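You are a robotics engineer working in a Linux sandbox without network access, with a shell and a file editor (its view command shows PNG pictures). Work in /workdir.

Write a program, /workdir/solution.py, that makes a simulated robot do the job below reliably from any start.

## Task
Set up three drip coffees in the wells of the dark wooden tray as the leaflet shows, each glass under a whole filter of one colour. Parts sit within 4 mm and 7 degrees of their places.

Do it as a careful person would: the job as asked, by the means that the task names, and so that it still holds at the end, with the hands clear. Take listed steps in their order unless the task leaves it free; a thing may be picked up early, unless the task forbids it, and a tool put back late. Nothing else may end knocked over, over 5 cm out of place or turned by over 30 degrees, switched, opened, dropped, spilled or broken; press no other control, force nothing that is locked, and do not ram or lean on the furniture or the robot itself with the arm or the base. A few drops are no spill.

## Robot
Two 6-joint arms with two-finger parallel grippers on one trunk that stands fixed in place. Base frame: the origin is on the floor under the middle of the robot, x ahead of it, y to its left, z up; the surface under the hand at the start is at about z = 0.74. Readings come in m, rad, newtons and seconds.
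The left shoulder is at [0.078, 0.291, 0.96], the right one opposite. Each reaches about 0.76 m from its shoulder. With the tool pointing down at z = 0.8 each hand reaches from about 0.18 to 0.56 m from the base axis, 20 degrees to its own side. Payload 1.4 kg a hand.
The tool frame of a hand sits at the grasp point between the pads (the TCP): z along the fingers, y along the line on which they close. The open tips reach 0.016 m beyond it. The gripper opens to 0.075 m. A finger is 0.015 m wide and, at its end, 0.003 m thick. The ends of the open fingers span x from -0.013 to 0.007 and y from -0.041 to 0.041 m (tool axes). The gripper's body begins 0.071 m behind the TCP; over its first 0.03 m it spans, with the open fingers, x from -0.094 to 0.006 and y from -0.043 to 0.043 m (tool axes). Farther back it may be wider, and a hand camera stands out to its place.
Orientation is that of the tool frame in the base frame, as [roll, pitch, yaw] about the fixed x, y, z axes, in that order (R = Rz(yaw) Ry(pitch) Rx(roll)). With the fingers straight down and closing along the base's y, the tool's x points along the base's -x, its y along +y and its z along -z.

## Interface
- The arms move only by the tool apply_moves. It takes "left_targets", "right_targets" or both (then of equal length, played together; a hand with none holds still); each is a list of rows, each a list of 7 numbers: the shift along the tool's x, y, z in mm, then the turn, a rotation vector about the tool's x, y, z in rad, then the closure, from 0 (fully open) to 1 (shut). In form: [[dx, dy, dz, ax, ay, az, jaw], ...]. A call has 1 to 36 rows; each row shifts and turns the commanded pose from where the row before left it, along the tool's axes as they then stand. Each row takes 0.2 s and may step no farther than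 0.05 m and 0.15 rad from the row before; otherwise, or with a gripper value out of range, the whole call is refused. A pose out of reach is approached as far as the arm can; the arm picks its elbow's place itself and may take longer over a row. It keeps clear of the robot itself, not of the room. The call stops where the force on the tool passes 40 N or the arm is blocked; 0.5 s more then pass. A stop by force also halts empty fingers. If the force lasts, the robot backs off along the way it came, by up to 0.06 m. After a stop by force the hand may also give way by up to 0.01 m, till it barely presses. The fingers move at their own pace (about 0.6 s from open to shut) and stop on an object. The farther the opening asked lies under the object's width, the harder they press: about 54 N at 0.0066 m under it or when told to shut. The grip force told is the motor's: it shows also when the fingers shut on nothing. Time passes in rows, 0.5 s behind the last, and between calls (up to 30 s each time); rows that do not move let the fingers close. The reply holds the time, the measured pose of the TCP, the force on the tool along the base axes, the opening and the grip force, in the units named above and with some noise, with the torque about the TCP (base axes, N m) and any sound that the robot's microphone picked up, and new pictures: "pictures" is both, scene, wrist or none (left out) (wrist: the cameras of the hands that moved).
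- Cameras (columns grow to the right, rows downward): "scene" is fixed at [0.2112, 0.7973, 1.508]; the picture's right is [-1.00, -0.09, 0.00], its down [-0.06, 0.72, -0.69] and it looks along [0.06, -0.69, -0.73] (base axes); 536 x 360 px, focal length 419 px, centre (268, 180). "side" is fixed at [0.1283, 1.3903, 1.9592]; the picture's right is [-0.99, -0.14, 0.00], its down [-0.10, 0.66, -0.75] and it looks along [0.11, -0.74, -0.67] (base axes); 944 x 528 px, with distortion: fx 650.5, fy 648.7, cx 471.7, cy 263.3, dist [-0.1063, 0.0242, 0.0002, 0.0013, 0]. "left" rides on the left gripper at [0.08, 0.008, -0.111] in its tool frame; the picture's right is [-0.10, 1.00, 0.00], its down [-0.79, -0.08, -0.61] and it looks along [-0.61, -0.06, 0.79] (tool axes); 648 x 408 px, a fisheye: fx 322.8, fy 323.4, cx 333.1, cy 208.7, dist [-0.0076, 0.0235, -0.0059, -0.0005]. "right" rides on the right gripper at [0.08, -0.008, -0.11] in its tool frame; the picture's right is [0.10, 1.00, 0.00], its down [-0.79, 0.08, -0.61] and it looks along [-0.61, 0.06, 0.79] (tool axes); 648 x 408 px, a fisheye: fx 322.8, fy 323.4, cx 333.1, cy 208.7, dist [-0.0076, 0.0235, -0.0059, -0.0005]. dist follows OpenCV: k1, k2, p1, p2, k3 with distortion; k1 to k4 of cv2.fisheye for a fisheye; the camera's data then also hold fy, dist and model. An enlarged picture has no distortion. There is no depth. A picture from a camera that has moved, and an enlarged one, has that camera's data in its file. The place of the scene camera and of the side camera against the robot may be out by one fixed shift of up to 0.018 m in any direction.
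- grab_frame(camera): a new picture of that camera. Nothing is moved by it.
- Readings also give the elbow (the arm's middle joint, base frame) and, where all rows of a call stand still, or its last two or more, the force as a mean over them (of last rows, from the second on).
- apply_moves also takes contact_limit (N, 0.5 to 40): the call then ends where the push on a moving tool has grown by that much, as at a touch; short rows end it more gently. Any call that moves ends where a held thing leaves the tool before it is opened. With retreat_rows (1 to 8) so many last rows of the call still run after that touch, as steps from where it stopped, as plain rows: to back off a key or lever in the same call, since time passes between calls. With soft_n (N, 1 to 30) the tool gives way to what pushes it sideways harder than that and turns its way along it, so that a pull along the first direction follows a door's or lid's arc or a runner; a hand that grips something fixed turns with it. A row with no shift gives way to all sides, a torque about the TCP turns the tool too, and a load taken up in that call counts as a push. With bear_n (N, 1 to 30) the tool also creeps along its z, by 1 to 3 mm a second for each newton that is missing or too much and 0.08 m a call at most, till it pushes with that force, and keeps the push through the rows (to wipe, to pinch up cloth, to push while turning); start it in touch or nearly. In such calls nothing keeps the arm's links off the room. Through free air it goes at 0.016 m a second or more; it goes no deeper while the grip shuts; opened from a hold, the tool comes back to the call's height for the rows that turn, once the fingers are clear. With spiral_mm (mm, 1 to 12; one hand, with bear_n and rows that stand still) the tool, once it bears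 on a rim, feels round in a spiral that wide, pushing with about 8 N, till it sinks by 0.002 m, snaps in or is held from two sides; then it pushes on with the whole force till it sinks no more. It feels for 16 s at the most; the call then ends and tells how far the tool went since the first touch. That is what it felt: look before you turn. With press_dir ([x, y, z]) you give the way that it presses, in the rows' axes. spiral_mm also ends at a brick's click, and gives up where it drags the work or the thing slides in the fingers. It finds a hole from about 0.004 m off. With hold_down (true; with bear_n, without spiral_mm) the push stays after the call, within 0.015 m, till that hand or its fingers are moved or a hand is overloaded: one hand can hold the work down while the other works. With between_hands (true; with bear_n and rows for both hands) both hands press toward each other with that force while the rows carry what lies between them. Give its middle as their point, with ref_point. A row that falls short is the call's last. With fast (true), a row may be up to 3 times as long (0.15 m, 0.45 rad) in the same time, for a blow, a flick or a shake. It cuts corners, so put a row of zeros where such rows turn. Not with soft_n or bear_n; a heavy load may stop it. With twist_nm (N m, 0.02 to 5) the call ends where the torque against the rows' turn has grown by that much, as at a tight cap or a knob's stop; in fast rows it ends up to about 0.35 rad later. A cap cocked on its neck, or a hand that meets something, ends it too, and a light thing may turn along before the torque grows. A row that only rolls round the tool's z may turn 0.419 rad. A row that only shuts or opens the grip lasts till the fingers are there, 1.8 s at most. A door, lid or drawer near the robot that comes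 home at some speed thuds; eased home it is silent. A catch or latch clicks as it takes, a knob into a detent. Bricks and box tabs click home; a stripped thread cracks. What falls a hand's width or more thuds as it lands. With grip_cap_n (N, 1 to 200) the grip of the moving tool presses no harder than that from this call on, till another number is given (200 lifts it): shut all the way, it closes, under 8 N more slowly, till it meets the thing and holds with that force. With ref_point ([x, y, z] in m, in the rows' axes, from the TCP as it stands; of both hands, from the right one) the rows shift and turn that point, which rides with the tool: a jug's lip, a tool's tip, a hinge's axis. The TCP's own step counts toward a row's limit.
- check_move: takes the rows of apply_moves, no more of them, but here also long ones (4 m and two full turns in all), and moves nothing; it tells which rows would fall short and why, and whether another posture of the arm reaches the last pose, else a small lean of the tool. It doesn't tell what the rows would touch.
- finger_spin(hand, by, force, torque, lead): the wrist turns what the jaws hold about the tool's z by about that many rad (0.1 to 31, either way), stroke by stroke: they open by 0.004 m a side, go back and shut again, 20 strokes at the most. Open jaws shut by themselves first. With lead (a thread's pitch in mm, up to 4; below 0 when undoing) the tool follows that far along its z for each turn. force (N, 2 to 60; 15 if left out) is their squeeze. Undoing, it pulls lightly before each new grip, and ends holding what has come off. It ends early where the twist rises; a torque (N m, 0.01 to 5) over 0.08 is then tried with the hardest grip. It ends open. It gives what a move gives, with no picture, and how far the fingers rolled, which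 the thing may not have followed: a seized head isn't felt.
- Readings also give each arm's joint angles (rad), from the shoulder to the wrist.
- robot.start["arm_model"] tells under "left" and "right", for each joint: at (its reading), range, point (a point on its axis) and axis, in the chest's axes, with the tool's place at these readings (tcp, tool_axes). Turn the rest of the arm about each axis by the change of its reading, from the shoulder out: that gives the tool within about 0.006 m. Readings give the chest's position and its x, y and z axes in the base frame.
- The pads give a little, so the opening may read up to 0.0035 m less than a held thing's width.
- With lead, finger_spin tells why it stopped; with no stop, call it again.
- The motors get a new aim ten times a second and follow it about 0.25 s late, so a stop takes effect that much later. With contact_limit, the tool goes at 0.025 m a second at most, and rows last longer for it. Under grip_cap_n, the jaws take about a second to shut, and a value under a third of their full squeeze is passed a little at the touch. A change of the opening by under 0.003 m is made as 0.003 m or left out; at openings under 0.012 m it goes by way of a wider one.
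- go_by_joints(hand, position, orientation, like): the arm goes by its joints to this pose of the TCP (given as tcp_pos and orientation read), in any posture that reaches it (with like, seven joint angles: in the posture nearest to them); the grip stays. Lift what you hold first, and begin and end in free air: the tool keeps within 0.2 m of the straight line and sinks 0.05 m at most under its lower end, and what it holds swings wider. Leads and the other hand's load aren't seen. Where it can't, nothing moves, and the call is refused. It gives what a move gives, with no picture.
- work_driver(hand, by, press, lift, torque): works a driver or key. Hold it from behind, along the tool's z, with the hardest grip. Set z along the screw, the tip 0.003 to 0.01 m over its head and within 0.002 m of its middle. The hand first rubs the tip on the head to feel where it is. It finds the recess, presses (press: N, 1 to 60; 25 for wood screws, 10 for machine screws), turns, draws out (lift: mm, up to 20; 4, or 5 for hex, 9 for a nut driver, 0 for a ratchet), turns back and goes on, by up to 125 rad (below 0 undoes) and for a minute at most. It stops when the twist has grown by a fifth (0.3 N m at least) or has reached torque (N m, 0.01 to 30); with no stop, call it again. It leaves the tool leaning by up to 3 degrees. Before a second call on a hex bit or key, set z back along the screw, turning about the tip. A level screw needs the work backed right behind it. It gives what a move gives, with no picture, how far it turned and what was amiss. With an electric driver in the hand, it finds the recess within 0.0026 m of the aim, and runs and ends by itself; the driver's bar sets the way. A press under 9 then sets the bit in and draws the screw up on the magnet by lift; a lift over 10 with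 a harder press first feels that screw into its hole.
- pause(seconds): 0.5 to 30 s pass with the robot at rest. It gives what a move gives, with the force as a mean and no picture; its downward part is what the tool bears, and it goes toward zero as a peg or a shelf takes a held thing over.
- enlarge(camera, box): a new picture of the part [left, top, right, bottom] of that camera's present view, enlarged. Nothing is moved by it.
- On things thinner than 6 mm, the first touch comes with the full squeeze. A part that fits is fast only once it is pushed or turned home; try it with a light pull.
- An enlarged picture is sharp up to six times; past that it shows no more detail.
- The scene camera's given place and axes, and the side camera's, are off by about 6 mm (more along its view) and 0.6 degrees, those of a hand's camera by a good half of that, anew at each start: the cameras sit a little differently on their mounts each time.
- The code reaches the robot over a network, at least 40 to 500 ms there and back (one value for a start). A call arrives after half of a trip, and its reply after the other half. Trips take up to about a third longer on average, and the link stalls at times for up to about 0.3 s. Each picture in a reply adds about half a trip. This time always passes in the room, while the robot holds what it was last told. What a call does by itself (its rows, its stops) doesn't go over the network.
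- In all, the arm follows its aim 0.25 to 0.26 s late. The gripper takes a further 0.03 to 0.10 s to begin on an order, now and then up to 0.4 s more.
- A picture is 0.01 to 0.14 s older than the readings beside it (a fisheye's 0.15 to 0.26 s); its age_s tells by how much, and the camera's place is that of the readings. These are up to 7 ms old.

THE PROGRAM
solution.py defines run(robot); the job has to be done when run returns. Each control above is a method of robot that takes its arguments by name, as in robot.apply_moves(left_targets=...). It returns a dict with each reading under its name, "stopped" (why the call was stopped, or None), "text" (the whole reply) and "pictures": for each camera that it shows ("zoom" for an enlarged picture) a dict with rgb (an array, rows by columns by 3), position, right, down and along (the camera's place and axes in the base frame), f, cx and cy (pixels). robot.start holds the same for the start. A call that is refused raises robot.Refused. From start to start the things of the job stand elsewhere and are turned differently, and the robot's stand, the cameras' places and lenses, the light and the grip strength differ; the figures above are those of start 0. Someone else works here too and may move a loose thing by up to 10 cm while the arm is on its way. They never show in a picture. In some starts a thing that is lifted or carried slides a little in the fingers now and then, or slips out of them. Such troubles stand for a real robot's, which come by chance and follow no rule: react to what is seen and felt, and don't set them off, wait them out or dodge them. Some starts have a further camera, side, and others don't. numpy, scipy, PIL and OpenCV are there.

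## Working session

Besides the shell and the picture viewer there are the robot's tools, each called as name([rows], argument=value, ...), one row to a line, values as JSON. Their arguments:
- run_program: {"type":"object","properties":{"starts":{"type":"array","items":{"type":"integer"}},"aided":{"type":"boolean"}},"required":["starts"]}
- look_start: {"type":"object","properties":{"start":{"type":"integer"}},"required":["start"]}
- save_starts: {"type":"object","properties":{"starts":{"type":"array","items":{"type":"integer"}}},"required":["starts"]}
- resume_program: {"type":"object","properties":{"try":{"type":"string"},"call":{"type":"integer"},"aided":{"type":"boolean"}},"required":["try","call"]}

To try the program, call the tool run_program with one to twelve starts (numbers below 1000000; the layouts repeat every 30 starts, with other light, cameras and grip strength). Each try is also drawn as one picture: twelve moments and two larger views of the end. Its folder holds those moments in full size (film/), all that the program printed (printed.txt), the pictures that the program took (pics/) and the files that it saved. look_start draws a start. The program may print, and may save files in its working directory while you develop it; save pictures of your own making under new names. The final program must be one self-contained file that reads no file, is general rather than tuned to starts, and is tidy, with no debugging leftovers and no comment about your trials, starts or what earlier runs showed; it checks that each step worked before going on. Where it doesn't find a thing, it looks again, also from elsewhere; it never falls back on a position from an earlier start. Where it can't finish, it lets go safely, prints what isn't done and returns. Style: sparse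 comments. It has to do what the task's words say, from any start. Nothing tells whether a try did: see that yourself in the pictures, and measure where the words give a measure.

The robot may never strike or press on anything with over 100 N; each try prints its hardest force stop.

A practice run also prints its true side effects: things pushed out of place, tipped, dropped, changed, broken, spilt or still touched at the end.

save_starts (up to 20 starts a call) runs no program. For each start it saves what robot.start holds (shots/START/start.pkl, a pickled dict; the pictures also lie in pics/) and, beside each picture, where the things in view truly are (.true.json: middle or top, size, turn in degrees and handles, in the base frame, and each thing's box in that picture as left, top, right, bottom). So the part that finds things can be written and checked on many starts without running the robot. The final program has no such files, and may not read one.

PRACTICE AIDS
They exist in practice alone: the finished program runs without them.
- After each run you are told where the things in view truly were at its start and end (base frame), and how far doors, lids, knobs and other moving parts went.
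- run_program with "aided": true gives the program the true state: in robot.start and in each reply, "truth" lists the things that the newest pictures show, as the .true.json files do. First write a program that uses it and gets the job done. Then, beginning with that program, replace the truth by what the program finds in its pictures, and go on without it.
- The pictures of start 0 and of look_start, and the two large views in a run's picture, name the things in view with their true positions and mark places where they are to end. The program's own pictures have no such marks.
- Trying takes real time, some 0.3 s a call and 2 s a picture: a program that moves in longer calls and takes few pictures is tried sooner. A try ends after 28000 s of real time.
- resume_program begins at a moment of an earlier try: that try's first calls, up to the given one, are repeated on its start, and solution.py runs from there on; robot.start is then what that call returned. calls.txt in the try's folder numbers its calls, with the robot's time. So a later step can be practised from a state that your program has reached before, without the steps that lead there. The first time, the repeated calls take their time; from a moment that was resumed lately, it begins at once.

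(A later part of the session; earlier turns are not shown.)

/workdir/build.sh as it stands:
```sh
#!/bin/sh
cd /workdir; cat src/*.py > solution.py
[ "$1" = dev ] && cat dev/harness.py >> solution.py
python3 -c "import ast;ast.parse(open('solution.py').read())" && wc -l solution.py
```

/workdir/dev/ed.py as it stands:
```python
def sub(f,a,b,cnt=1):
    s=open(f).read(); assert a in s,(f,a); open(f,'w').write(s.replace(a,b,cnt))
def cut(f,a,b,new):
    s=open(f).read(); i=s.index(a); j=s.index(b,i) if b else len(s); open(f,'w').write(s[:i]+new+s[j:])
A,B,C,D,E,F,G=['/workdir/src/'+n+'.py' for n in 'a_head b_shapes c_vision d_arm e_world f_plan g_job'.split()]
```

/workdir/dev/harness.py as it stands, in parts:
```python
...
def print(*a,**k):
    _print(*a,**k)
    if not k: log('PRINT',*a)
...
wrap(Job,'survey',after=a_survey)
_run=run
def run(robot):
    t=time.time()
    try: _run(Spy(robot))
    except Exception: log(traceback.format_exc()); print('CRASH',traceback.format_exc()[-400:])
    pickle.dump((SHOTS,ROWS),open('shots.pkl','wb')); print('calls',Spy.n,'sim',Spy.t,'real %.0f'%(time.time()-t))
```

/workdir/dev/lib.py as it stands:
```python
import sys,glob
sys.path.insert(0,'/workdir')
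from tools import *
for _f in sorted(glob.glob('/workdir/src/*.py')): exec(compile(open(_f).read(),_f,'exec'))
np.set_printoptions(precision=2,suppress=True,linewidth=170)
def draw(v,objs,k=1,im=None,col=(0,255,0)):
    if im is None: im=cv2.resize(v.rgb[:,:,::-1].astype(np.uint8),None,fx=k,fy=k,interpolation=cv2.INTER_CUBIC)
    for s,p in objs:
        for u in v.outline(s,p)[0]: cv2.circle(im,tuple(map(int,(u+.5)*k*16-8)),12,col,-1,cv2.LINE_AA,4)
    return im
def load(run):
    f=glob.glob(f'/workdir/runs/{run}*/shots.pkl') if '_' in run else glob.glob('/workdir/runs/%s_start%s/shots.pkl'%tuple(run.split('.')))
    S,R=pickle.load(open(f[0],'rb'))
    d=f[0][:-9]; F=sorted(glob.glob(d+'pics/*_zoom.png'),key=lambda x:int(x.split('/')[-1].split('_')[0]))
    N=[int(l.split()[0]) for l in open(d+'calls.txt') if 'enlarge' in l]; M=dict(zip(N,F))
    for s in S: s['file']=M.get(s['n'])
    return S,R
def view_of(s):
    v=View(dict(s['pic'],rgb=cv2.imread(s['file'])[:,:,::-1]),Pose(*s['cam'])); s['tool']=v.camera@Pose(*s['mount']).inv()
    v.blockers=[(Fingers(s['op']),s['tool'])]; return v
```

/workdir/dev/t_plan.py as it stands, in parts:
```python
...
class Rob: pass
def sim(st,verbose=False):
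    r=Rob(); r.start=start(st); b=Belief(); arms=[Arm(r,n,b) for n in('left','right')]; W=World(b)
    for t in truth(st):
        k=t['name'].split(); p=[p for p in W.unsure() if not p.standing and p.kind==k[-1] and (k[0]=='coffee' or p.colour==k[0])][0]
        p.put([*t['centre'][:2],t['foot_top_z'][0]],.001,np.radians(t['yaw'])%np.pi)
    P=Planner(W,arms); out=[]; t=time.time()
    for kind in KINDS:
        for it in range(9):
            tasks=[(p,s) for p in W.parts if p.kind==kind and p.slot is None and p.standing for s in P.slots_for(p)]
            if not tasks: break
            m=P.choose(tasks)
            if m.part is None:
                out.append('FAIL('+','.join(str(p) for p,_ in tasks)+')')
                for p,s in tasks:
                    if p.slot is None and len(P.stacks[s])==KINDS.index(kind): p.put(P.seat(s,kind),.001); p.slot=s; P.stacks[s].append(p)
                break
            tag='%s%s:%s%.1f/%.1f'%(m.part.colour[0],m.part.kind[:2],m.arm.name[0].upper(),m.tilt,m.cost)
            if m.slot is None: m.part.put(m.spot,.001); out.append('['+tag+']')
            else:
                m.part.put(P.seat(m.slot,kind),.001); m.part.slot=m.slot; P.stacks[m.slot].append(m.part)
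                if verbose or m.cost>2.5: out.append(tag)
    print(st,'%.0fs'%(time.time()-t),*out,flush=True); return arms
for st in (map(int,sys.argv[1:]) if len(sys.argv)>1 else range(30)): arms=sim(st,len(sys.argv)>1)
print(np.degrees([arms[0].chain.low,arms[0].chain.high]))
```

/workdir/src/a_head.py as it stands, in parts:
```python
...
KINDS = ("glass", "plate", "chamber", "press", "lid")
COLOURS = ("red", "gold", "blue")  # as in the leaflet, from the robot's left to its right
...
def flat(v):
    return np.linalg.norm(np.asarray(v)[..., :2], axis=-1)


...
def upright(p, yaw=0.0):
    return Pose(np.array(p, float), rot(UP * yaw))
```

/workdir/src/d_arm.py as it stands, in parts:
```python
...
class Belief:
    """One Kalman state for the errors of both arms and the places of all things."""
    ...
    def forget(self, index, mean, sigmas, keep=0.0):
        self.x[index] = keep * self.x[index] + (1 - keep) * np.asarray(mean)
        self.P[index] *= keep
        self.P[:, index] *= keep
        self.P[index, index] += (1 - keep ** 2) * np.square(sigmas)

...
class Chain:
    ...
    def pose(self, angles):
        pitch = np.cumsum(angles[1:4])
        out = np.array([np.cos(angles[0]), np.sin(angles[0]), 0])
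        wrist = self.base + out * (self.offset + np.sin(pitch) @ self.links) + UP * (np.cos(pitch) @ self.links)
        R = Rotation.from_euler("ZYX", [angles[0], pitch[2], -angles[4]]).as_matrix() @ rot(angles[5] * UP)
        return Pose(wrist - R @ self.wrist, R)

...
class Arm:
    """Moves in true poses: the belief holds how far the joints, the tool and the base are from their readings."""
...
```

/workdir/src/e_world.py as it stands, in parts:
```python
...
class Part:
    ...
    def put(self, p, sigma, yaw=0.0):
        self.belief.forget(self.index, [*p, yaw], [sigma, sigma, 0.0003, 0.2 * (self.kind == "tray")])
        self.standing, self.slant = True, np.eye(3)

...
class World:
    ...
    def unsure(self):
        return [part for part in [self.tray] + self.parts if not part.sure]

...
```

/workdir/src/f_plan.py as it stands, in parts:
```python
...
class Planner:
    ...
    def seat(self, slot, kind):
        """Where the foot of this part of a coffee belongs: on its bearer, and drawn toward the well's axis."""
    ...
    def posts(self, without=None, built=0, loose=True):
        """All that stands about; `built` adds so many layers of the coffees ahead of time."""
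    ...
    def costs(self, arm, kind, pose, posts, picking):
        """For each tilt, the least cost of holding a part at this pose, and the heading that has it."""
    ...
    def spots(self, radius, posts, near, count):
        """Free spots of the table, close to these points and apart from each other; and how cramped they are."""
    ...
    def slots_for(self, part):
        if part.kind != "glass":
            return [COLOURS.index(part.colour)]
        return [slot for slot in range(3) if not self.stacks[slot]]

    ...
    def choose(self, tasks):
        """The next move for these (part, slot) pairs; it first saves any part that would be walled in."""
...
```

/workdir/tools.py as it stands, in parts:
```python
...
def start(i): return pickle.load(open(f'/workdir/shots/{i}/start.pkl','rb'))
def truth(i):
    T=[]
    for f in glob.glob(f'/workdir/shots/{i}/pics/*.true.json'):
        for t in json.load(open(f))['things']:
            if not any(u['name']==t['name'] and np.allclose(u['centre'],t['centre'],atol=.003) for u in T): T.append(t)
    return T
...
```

```bash
cd /workdir && cat > dev/t_why.py <<'EOF'
from lib import *
class Rob: pass
def sim(st):
    r=Rob(); r.start=start(st); b=Belief(); arms=[Arm(r,n,b) for n in('left','right')]; W=World(b)
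    for t in truth(st):
        k=t['name'].split(); p=[p for p in W.unsure() if not p.standing and p.kind==k[-1] and (k[0]=='coffee' or p.colour==k[0])][0]
        p.put([*t['centre'][:2],t['foot_top_z'][0]],.001,np.radians(t['yaw'])%np.pi)
    P=Planner(W,arms)
    for kind in KINDS:
        for it in range(9):
            tasks=[(p,s) for p in W.parts if p.kind==kind and p.slot is None and p.standing for s in P.slots_for(p)]
            if not tasks: break
            m=P.choose(tasks)
            if m.part is None:
                p,s=tasks[0]; print(st,'FAIL',p,p.pose.p,'seat',P.seat(s,kind))
                for a in arms: print(a.name,'pick',P.costs(a,kind,p.pose,P.posts(p),True)[0],'fixed',P.costs(a,kind,p.pose,P.posts(loose=False),True)[0].min(),'place',P.costs(a,kind,upright(P.seat(s,kind)),P.posts(p),False)[0])
                print('spots',len(P.spots(p.shape.radius,P.posts(),(p.pose.p,),40)))
                return
            if m.slot is None: m.part.put(m.spot,.001)
            else: m.part.put(P.seat(m.slot,kind),.001); m.part.slot=m.slot; P.stacks[m.slot].append(m.part)
for st in map(int,sys.argv[1:]): sim(st)
EOF
python3 dev/t_why.py 7 11 2 26
```

```text
7 FAIL clear glass [0.67 0.29 0.74] seat [ 0.43 -0.13  0.75]
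left pick [inf inf inf inf inf inf inf inf inf inf] fixed inf place [ inf  inf  inf 1.62 0.81 0.91 1.6   inf  inf  inf]
right pick [inf inf inf inf inf inf inf inf inf inf] fixed inf place [0.4 0.1 0.  0.1 0.4 0.9 1.6 inf inf inf]
spots 23
11 FAIL gold chamber [ 0.62 -0.45  0.74] seat [ 0.43 -0.05  0.83]
left pick [inf inf inf inf inf inf inf inf inf inf] fixed inf place [ inf  inf 0.88 0.24 0.4  0.9  1.6   inf  inf  inf]
right pick [inf inf inf inf inf inf inf inf inf inf] fixed inf place [0.79 0.13 0.   0.1  0.4  0.9  1.6   inf  inf  inf]
spots 40
2 FAIL red press [ 0.57 -0.09  0.74] seat [0.43 0.07 0.85]
left pick [inf inf inf inf inf inf inf inf inf inf] fixed inf place [0.82 0.18 0.   0.1  0.4  0.9  1.6   inf  inf  inf]
right pick [inf inf inf inf inf inf inf inf inf inf] fixed inf place [ inf  inf  inf 0.66 0.49 0.9  1.6   inf  inf  inf]
spots 33
26 FAIL red chamber [ 0.64 -0.29  0.74] seat [0.39 0.15 0.83]
left pick [inf inf inf inf inf inf inf inf inf inf] fixed inf place [0.4 0.1 0.  0.1 0.4 0.9 1.6 inf inf inf]
right pick [inf inf inf inf inf inf inf inf inf inf] fixed inf place [ inf  inf  inf  inf 1.41 1.08 1.6   inf  inf  inf]
spots 35
```

```bash
cd /workdir && python3 - <<'EOF'
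import sys; sys.path.insert(0,'dev')
from ed import *
sub(E,'''        self.belief.forget(self.index, [*p, yaw], [sigma, sigma, 0.0003, 0.2 * (self.kind == "tray")])
''','''        turns = self.kind == "tray"
        self.belief.forget(self.index, [*p, yaw * turns], [sigma, sigma, 0.0003, 0.2 * turns])
''')
sub('dev/t_plan.py',"verbose=False","verbose=False"); sub('dev/t_plan.py',"len(sys.argv)>1)\nprint(np.degrees([arms[0].chain.low,arms[0].chain.high]))","len(sys.argv)==2)")
EOF
./build.sh dev && (python3 dev/t_plan.py $(seq 0 14) > /tmp/p1 & python3 dev/t_plan.py $(seq 15 29) > /tmp/p2; wait; cat /tmp/p1 /tmp/p2)
```

```text
1567 solution.py
0 8s [rpr:L0.9/3.1]
1 5s
2 5s
3 7s [rpr:R0.9/5.2] [bpl:L0.3/0.1] bpr:R0.7/3.6 rli:R0.7/2.6 FAIL(gold lid)
4 9s [cgl:L0.6/0.9] [bpl:L0.3/0.2] [rch:R0.8/3.9] rli:R0.7/2.8
5 10s [rch:L0.9/5.7] [rli:R0.3/0.2] [gli:R0.3/0.5]
6 4s bpl:L0.7/3.3
7 4s
8 4s
9 11s [rch:R0.5/0.8] [rli:R0.3/0.6]
10 6s [bpl:L0.3/0.2] rch:R0.7/2.6 rli:L0.7/2.6
11 4s
12 4s
13 6s FAIL(gold chamber)
14 4s bpl:L0.7/3.1
15 5s bpl:L0.7/2.7 [rch:R0.8/1.8]
16 7s [gch:L0.9/3.6] rli:R0.6/2.5
17 8s gli:R0.7/3.1 [rli:R0.3/0.0]
18 8s cgl:L0.7/3.2 bpl:L0.7/3.3 rch:R0.7/3.6 [rli:R0.3/2.1]
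19 9s [cgl:L0.1/0.8] FAIL(blue press)
20 9s rch:R0.7/3.7 [bch:R0.8/2.2] [rli:R0.3/0.0]
21 5s
22 6s rch:R0.7/3.7 [bch:R0.9/2.3]
23 10s [cgl:L0.9/2.8] [rch:L1.0/6.1] [gpl:L0.9/2.7] bch:R0.7/4.5 bpr:L0.7/2.5 gli:R0.7/2.7 [rli:R0.3/0.2]
24 13s [bpr:R0.9/5.2] [rch:R0.6/1.5] [rpr:L0.9/2.6] [rli:R0.3/0.2]
25 4s rli:R0.7/2.5
26 4s
27 5s
28 10s [rch:R0.5/0.7] gli:R0.7/2.6 bli:R0.7/3.2 [rli:R0.3/0.6]
29 6s [gch:L0.9/3.5] rch:R0.7/3.5
```

run_program(starts=[48,36], aided=true)

```text
start 48: the program ran to its end; ended at 1248 s after 1041 calls; force stops 0; side effects: none; picture: runs/018_start48/film.png
truly, at the start (base frame, m): coffee tray middle [0.534, -0.06, 0.749], turned 66.0 degrees; coffee glass middle [0.338, 0.243, 0.779], turned 102.0 degrees; red filter plate middle [0.56, 0.332, 0.772], turned -86.0 degrees; red filter chamber middle [0.557, -0.306, 0.768], turned 69.0 degrees; red filter press middle [0.331, -0.066, 0.756], turned 177.0 degrees; red filter lid middle [0.377, -0.522, 0.754], turned -98.0 degrees; coffee glass middle [0.436, 0.176, 0.779], turned 176.0 degrees; gold filter plate middle [0.68, 0.34, 0.772], turned -86.0 degrees; gold filter chamber middle [0.295, -0.337, 0.768], turned -60.0 degrees; gold filter press middle [0.334, 0.033, 0.756], turned 41.0 degrees; gold filter lid middle [0.467, -0.426, 0.754], turned -72.0 degrees; coffee glass middle [0.594, 0.222, 0.779], turned -123.0 degrees; blue filter plate middle [0.44, 0.323, 0.772], turned -86.0 degrees; blue filter chamber middle [0.434, -0.327, 0.768], turned 111.0 degrees; blue filter press middle [0.353, 0.122, 0.756], turned -117.0 degrees; blue filter lid middle [0.531, -0.522, 0.754], turned 15.0 degrees
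truly, at the end (base frame, m): coffee tray middle [0.534, -0.06, 0.749], turned 66.0 degrees; coffee glass middle [0.488, -0.165, 0.79], turned 57.0 degrees; red filter plate middle [0.581, 0.044, 0.831], turned -117.0 degrees; red filter chamber middle [0.582, 0.046, 0.859], turned 118.0 degrees; red filter press middle [0.582, 0.046, 0.869], turned -156.0 degrees; red filter lid middle [0.582, 0.047, 0.895], turned -11.0 degrees; coffee glass middle [0.581, 0.043, 0.79], turned 168.0 degrees; gold filter plate middle [0.536, -0.06, 0.831], turned -127.0 degrees; gold filter chamber middle [0.537, -0.059, 0.859], turned 22.0 degrees; gold filter press middle [0.537, -0.059, 0.869], turned 17.0 degrees; gold filter lid middle [0.536, -0.058, 0.895], turned -28.0 degrees; coffee glass middle [0.535, -0.06, 0.79], turned -153.0 degrees; blue filter plate middle [0.487, -0.165, 0.831], turned -138.0 degrees; blue filter chamber middle [0.486, -0.165, 0.859], turned 133.0 degrees; blue filter press middle [0.486, -0.166, 0.869], turned -155.0 degrees; blue filter lid middle [0.486, -0.165, 0.895], turned 58.0 degrees
The three coffees are set up.
calls 1041 sim 1247.9 real 738

start 36: the program ran to its end; ended at 1031 s after 946 calls; force stops 0; side effects: none; picture: runs/018_start36/film.png
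truly, at the start (base frame, m): coffee tray middle [0.484, -0.055, 0.749], turned -91.0 degrees; coffee glass middle [0.599, 0.245, 0.779], turned 167.0 degrees; red filter plate middle [0.529, 0.345, 0.772], turned -81.0 degrees; red filter chamber middle [0.61, -0.085, 0.768], turned -179.0 degrees; red filter press middle [0.298, 0.019, 0.756], turned -55.0 degrees; red filter lid middle [0.615, -0.434, 0.754], turned -150.0 degrees; coffee glass middle [0.379, -0.008, 0.779], turned -3.0 degrees; gold filter plate middle [0.647, 0.363, 0.772], turned -81.0 degrees; gold filter chamber middle [0.351, -0.292, 0.768], turned -27.0 degrees; gold filter press middle [0.342, -0.1, 0.756], turned -44.0 degrees; gold filter lid middle [0.611, -0.322, 0.754], turned -118.0 degrees; coffee glass middle [0.612, 0.091, 0.779], turned 106.0 degrees; blue filter plate middle [0.41, 0.326, 0.772], turned -81.0 degrees; blue filter chamber middle [0.375, -0.395, 0.768], turned -139.0 degrees; blue filter press middle [0.361, 0.107, 0.756], turned -51.0 degrees; blue filter lid middle [0.475, -0.315, 0.754], turned -20.0 degrees
truly, at the end (base frame, m): coffee tray middle [0.484, -0.055, 0.749], turned -91.0 degrees; coffee glass middle [0.487, 0.058, 0.79], turned 143.0 degrees; red filter plate middle [0.488, 0.059, 0.831], turned -118.0 degrees; red filter chamber middle [0.489, 0.06, 0.859], turned 152.0 degrees; red filter press middle [0.49, 0.06, 0.869], turned -35.0 degrees; red filter lid middle [0.489, 0.059, 0.895], turned -97.0 degrees; coffee glass middle [0.482, -0.17, 0.79], turned -28.0 degrees; gold filter plate middle [0.484, -0.055, 0.831], turned -130.0 degrees; gold filter chamber middle [0.485, -0.055, 0.859], turned 2.0 degrees; gold filter press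 middle [0.487, -0.054, 0.869], turned -51.0 degrees; gold filter lid middle [0.485, -0.054, 0.895], turned -86.0 degrees; coffee glass middle [0.484, -0.055, 0.79], turned 86.0 degrees; blue filter plate middle [0.481, -0.17, 0.831], turned -138.0 degrees; blue filter chamber middle [0.481, -0.17, 0.859], turned -104.0 degrees; blue filter press middle [0.481, -0.17, 0.869], turned -85.0 degrees; blue filter lid middle [0.48, -0.17, 0.895], turned -1.0 degrees
The three coffees are set up.
calls 946 sim 1030.8 real 633
```

```bash
cd /workdir && ls runs/018_start48 && cat runs/018_start48/printed.txt && grep -h -v "  look\|     fit\|     grip" runs/018_start48/log.txt | cut -c1-175 | head -150
```

```text
calls.txt
film
film.png
log.txt
pics
printed.txt
shots.pkl
solution.py
The three coffees are set up.
calls 1041 sim 1247.9 real 738
   7    13 calibrate left True [  82.0    7.6 -111.1]
  31    51 calibrate right True [  80.8   -9.4 -109.3]
  51    80 HUNT red plate gold plate
  55   103  hunted 4 ('red plate', True, array([549.1, 342.1, 764.0])) ('gold plate', True, array([667.9, 353.0, 763.9]))
  55   103 left dq [ 0.6  0.1  0.3  2.4  1.6 -1.2] tool [-1.3 -0.2 -4.7] [-0.1 -0.1 -0.2] base [ 0.7  0.8 -4.3]
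  55   103 right dq [ 1.2  0.3 -1.1  0.1  0.9 -0.7] tool [-0.9 -1.1 -3.4] [-0.0  0.0  0.1] base [-0.9 -0.9 -4.9]
  55   103 unsure
  55   103 PICK clear glass left tilt 0.5 cost 1.2 slot 0 spot None
  71   121   lower True 6 off [-0.6  0.0  0.6] turn [0.0 0.0 0.1] spare 217 F [0.6 0.0 1.4]
  75   126  picked True open 60.3
  93   145   lower True 12 off [-2.1 -0.3 13.6] turn [ 0.2  0.2 -0.1] spare 36 F [10.7 -4.0 -1.6]
 110   161   lower True 15 off [-0.4 -0.0 -1.1] turn [ 0.0 -0.0 -0.0] spare 35 F [-8.4  4.0 -1.5]
 116   167  placed clear glass truth (array([581.0,  43.0, 751.0]), 0) 
 116   167 PICK clear glass left tilt 0.6 cost 1.5 slot 1 spot None
 133   185   lower True 7 off [-0.4  0.2 -1.3] turn [0.1 0.2 0.0] spare 103 F [-4.9  0.7 -0.7]
 137   189  picked True open 60.1
 147   202   lower True 4 off [-0.8  0.7 12.0] turn [ 0.2  0.1 -0.1] spare 41 F [ 5.5 -3.7 -2.3]
 166   219   lower True 17 off [-0.9  0.3 -1.2] turn [0.1 0.1 0.1] spare 41 F [-4.6  3.4 -0.7]
 172   226  placed clear glass truth (array([535.0, -60.0, 751.0]), 0) 
 172   226 PICK clear glass right tilt 0.6 cost 1.7 slot 2 spot None
 193   260   lower True 9 off [-0.3 -0.8 -3.2] turn [-0.2  0.2 -0.0] spare 20 F [ 3.6  7.0 -0.5]
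 197   265  picked True open 59.8
 214   285   lower True 11 off [-0.5  0.4 11.1] turn [-0.2  0.3  0.1] spare 174 F [-3.7 -1.6 -0.7]
 231   300   lower True 15 off [1.2 0.2 0.6] turn [ 0.1 -0.4  0.1] spare 174 F [ 2.6  0.1 -3.2]
 237   306  placed clear glass truth (array([ 488.0, -165.0,  751.0]), 0) 
 237   306 PICK red plate left tilt 0.6 cost 1.3 slot 0 spot None
 252   329   lower True 4 off [-0.9 -0.2 -0.4] turn [-0.0  0.2  0.0] spare 144 F [-3.4  0.2  2.0]
 256   333  picked True open 63.1
 268   346   lower True 6 off [-0.4 -0.9 11.4] turn [-0.1 -0.0 -0.0] spare 54 F [-6.2  2.4  0.1]
 274   351   lower True 4 off [-0.5 -0.2  0.2] turn [-0.0  0.2  0.1] spare 54 F [-3.0  1.3  1.3]
 280   357  placed red plate truth (array([580.0,  43.0, 823.0]), 0) true rel [-1.0  0.0 72.0] est rel [-0.5 -0.2 72.5]
 280   357 PICK gold plate left tilt 0.6 cost 1.9 slot 1 spot None
 301   379   lower True 11 off [-1.7  0.3 -2.0] turn [0.0 0.6 0.2] spare 26 F [ 3.3 -0.3  1.0]
 305   384  picked True open 63.4
 317   399   lower True 6 off [-1.0  0.2  9.9] turn [ 0.1  0.3 -0.2] spare 45 F [-4.9  3.2 -1.2]
 341   420   lower True 22 off [ 0.1 -0.1 -0.4] turn [-0.0 -0.1 -0.1] spare 45 F [ 0.7 -0.5  1.6]
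 347   426  placed gold plate truth (array([534.0, -61.0, 823.0]), 0) true rel [-1.0 -1.0 72.0] est rel [-0.3 -0.6 72.2]
 347   426 PICK blue plate left tilt 0.7 cost 3.0 slot 2 spot None
 362   443   lower True 5 off [-0.4  0.9  0.2] turn [ 0.2 -0.3  0.2] spare 288 F [0.3 0.0 2.1]
 366   447  picked True open 63.1
 379   464   lower True 7 off [ 0.4  0.4 11.5] turn [-0.2 -0.0 -0.1] spare 31 F [ 4.2 -5.0  0.6]
 390   474   lower True 9 off [-0.9 -0.4  0.6] turn [-0.0 -0.0 -0.0] spare 31 F [0.8 0.4 1.2]
 396   480  placed blue plate truth (array([ 487.0, -165.0,  823.0]), 0) true rel [-1.0  0.0 72.0] est rel [-0.6 -0.7 72.3]
 396   480 PICK blue chamber right tilt 0.3 cost 0.0 slot 2 spot None
 418   511   lower True 10 off [-0.6 -0.4  0.8] turn [ 0.0 -0.0 -0.2] spare 180 F [ 3.4  0.0 -0.7]
 422   515  picked True open 56.9
 433   527   lower True 5 off [-0.5 -0.3 14.1] turn [-0.0  0.0  0.0] spare 74 F [4.5 0.9 0.6]
 441   534   lower True 6 off [-0.6  0.1  0.4] turn [-0.2  0.1  0.0] spare 75 F [1.9 0.7 1.1]
 447   540  placed blue chamber truth (array([ 487.0, -165.0,  831.0]), 0) true rel [0.0 0.0 8.0] est rel [-0.8  0.2  7.7]
 447   540 PICK gold chamber right tilt 0.5 cost 1.0 slot 1 spot None
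 465   560   lower True 8 off [0.4 0.2 0.0] turn [0.1 0.3 0.0] spare 330 F [-2.5 -0.8  0.0]
 469   564  picked True open 57.8
 485   584   lower True 10 off [ 0.3  0.7 13.7] turn [ 0.2 -0.1  0.1] spare 53 F [6.3 3.2 1.1]
 506   603   lower True 19 off [0.1 0.1 0.8] turn [-0.1 -0.0 -0.0] spare 52 F [ 5.8  2.8 -0.2]
 512   610  placed gold chamber truth (array([535.0, -59.0, 831.0]), 0) true rel [0.0 1.0 8.0] est rel [-1.4 -0.2  7.9]
 512   610 PICK red chamber right tilt 0.3 cost 1.5 slot None spot [ 0.3 -0.2  0.7]
 528   629   lower True 6 off [ 0.1 -0.2  0.8] turn [-0.1  0.4  0.2] spare 62 F [-3.5 -0.5  0.0]
 532   634  picked True open 57.6
 543   645   lower True 5 off [-0.9 -0.6  5.7] turn [-0.1  0.1  0.1] spare 258 F [-0.2 -1.5  0.6]
 548   649   lower True 3 off [1.0 0.1 0.5] turn [-0.1 -0.1 -0.1] spare 258 F [-0.8 -0.9  1.9]
 552   654  placed red chamber truth (array([ 347.0, -227.0,  740.0]), 1) 
 552   654 PICK red chamber left tilt 0.6 cost 1.5 slot 0 spot None
 573   685   lower True 9 off [-0.3  0.2 -0.6] turn [ 0.1  0.1 -0.1] spare 41 F [-1.0  1.4  2.1]
 577   690  picked True open 57.3
 593   710   lower True 10 off [ 1.2 -0.1 14.0] turn [-0.0 -0.2  0.0] spare 44 F [ 7.5 -3.1  0.0]
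 621   736   lower True 26 off [-0.2  0.0  0.2] turn [0.1 0.0 0.1] spare 44 F [10.6 -5.3  0.8]
 627   742  placed red chamber truth (array([582.0,  45.0, 831.0]), 0) true rel [0.0 1.0 8.0] est rel [-0.9  1.8  7.5]
 627   742 PICK blue press right tilt 0.3 cost 0.0 slot 2 spot None
 659   786   lower True 20 off [-0.6 -0.3 -1.0] turn [ 0.1 -0.1  0.0] spare 48 F [ 2.1  3.5 -0.4]
 663   791  picked True open 11.1
 677   807   lower True 8 off [-0.3  1.0 39.2] turn [-0.2  0.1  0.1] spare 79 F [10.4  2.8  1.6]
 697   824   lower True 18 off [-0.7 -0.3  0.7] turn [-0.0  0.1 -0.1] spare 79 F [1.8 0.7 2.1]
 703   830  placed blue press truth (array([ 486.0, -166.0,  853.0]), 0) true rel [-1.0 -1.0 22.0] est rel [ 0.1  0.1 22.0]
 703   830 PICK gold press right tilt 0.5 cost 0.8 slot 1 spot None
 718   847   lower True 5 off [-0.1  0.2  0.5] turn [ 0.0 -0.1  0.1] spare 178 F [1.3 0.6 1.5]
 722   852  picked True open 11.1
 732   864   lower True 4 off [ 0.8  0.6 40.1] turn [-0.2  0.1  0.2] spare 51 F [4.8 3.7 1.0]
 751   880   lower True 17 off [-0.0  0.2  0.6] turn [ 0.1 -0.3  0.1] spare 54 F [-2.9 -0.9  2.7]
 757   887  placed gold press truth (array([537.0, -59.0, 853.0]), 0) true rel [ 0.0  0.0 22.0] est rel [-0.2 -0.0 21.9]
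 757   887 PICK red press left tilt 0.6 cost 1.6 slot 0 spot None
 779   921   lower True 11 off [-0.4  0.6 -0.8] turn [ 0.2  0.2 -0.1] spare 188 F [ 2.9 -3.4 -1.8]
 783   926  picked True open 10.8
 793   938   lower True 4 off [-0.9  0.3 38.4] turn [ 0.0  0.2 -0.1] spare 44 F [ 7.1 -4.4  2.0]
 826   970   lower True 31 off [ 0.6 -0.7 -0.7] turn [-0.2 -0.3 -0.0] spare 44 F [-2.0  1.5  0.1]
 832   976  placed red press truth (array([583.0,  45.0, 853.0]), 0) true rel [ 0.0  0.0 22.0] est rel [-0.4 -0.2 22.0]
 832   976 PICK blue lid right tilt 0.3 cost 0.0 slot 2 spot None
 853  1004   lower True 10 off [ 0.9  0.5 -0.4] turn [0.1 0.2 0.0] spare 40 F [ 3.9 -2.7 -0.2]
 857  1009  picked True open 13.8
 868  1023   lower True 5 off [-0.8 -0.1 12.5] turn [-0.0  0.3 -0.2] spare 67 F [3.0 1.0 0.8]
 876  1030   lower True 6 off [-1.0  0.1  0.3] turn [-0.3  0.4 -0.0] spare 72 F [4.5 1.2 0.3]
 882  1036  placed blue lid truth (array([ 486.0, -165.0,  881.0]), 0) true rel [ 0.0  0.0 50.0] est rel [-0.0 -0.3 49.7]
 882  1036 PICK gold lid right tilt 0.5 cost 1.0 slot 1 spot None
 898  1054   lower True 6 off [ 0.8 -0.6  0.8] turn [-0.1 -0.2 -0.1] spare 186 F [0.1 0.4 2.0]
 902  1059  picked True open 13.7
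 918  1079   lower True 10 off [-0.2 -0.6 10.2] turn [-0.0  0.3 -0.2] spare 41 F [ 1.5  0.8 -0.1]
 926  1085   lower True 6 off [ 0.6 -0.5  0.7] turn [-0.0  0.0  0.1] spare 41 F [7.7 4.8 2.9]
 932  1091  placed gold lid truth (array([536.0, -58.0, 881.0]), 0) true rel [-1.0  1.0 50.0] est rel [ 0.5  1.2 49.8]
 932  1091 PICK red lid right tilt 0.3 cost 1.8 slot None spot [0.4 0.0 0.7]
 949  1115   lower True 7 off [-0.5  0.7 -1.0] turn [-0.1  0.0  0.2] spare 176 F [-2.1  1.1  0.2]
 953  1120  picked True open 13.9
 965  1138   lower True 5 off [-0.2 -0.5  6.2] turn [-0.3 -0.1  0.2] spare 67 F [-2.3 -2.7  0.8]
 976  1147   lower True 9 off [-0.6  0.5  0.7] turn [ 0.3 -0.4 -0.1] spare 69 F [-1.1 -2.3  2.7]
 980  1152  placed red lid truth (array([427.0,  26.0, 740.0]), 1) 
 980  1152 PICK red lid left tilt 0.6 cost 1.8 slot 0 spot None
 998  1182   lower True 7 off [-0.6 -0.1  0.0] turn [-0.1 -0.2 -0.1] spare 190 F [ 0.8 -0.5  3.3]
1002  1188  picked True open 13.8
1012  1199   lower True 4 off [ 0.2  0.5 10.9] turn [0.0 0.4 0.0] spare 38 F [-0.3 -0.9 -0.1]
1023  1208   lower True 9 off [ 0.0 -0.1  0.6] turn [-0.1 -0.0  0.0] spare 38 F [-0.6  1.0 -1.1]
1029  1214  placed red lid truth (array([582.0,  47.0, 881.0]), 0) true rel [ 0.0  1.0 50.0] est rel [ 0.7  0.0 49.8]
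1041  1248 PRINT The three coffees are set up.
1041  1248 PRINT calls 1041 sim 1247.9 real 738
```

```bash
cd /workdir && python3 - <<'EOF'
import sys; sys.path.insert(0,'dev')
from ed import *
f='dev/harness.py'
sub(f,"_run=run\n","""def verdict(robot):
    T=robot.grab_frame(camera='scene').get('truth') or []
    tray=[t for t in T if 'tray' in t['name']]
    if not tray: return 'no truth'
    a=np.radians(tray[0]['yaw'])%np.pi; bad=[]; worst=0
    for slot,c in enumerate(COLOURS):
        w=np.array(tray[0]['centre'][:2])+(1-slot)*.115*np.array([np.cos(a),np.sin(a)])
        for k,z in zip(KINDS,(.751,.823,.831,.853,.881)):
            c_=[t for t in T if t['name'].split()[-1]==k and t['name'].split()[0] in('coffee',c)]
            if not c_: bad.append(c+' '+k+' unseen'); continue
            t=min(c_,key=lambda t:flat(np.array(t['centre'][:2])-w)); d=flat(np.array(t['centre'][:2])-w); worst=max(worst,d)
            if d>.0039 or t['tilt']>3 or abs(t['foot_top_z'][0]-z)>.0025: bad.append('%s %s d%.0f t%d z%.3f'%(c,k,d*1e3,t['tilt'],t['foot_top_z'][0]))
    return 'VERDICT %s worst %.1f'%(bad[:4] or 'ok',worst*1e3)
_run=run
""")
sub(f,"    pickle.dump((SHOTS,ROWS)","    print(verdict(robot))\n    pickle.dump((SHOTS,ROWS)")
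EOF
./build.sh dev
```

```text
1581 solution.py
```

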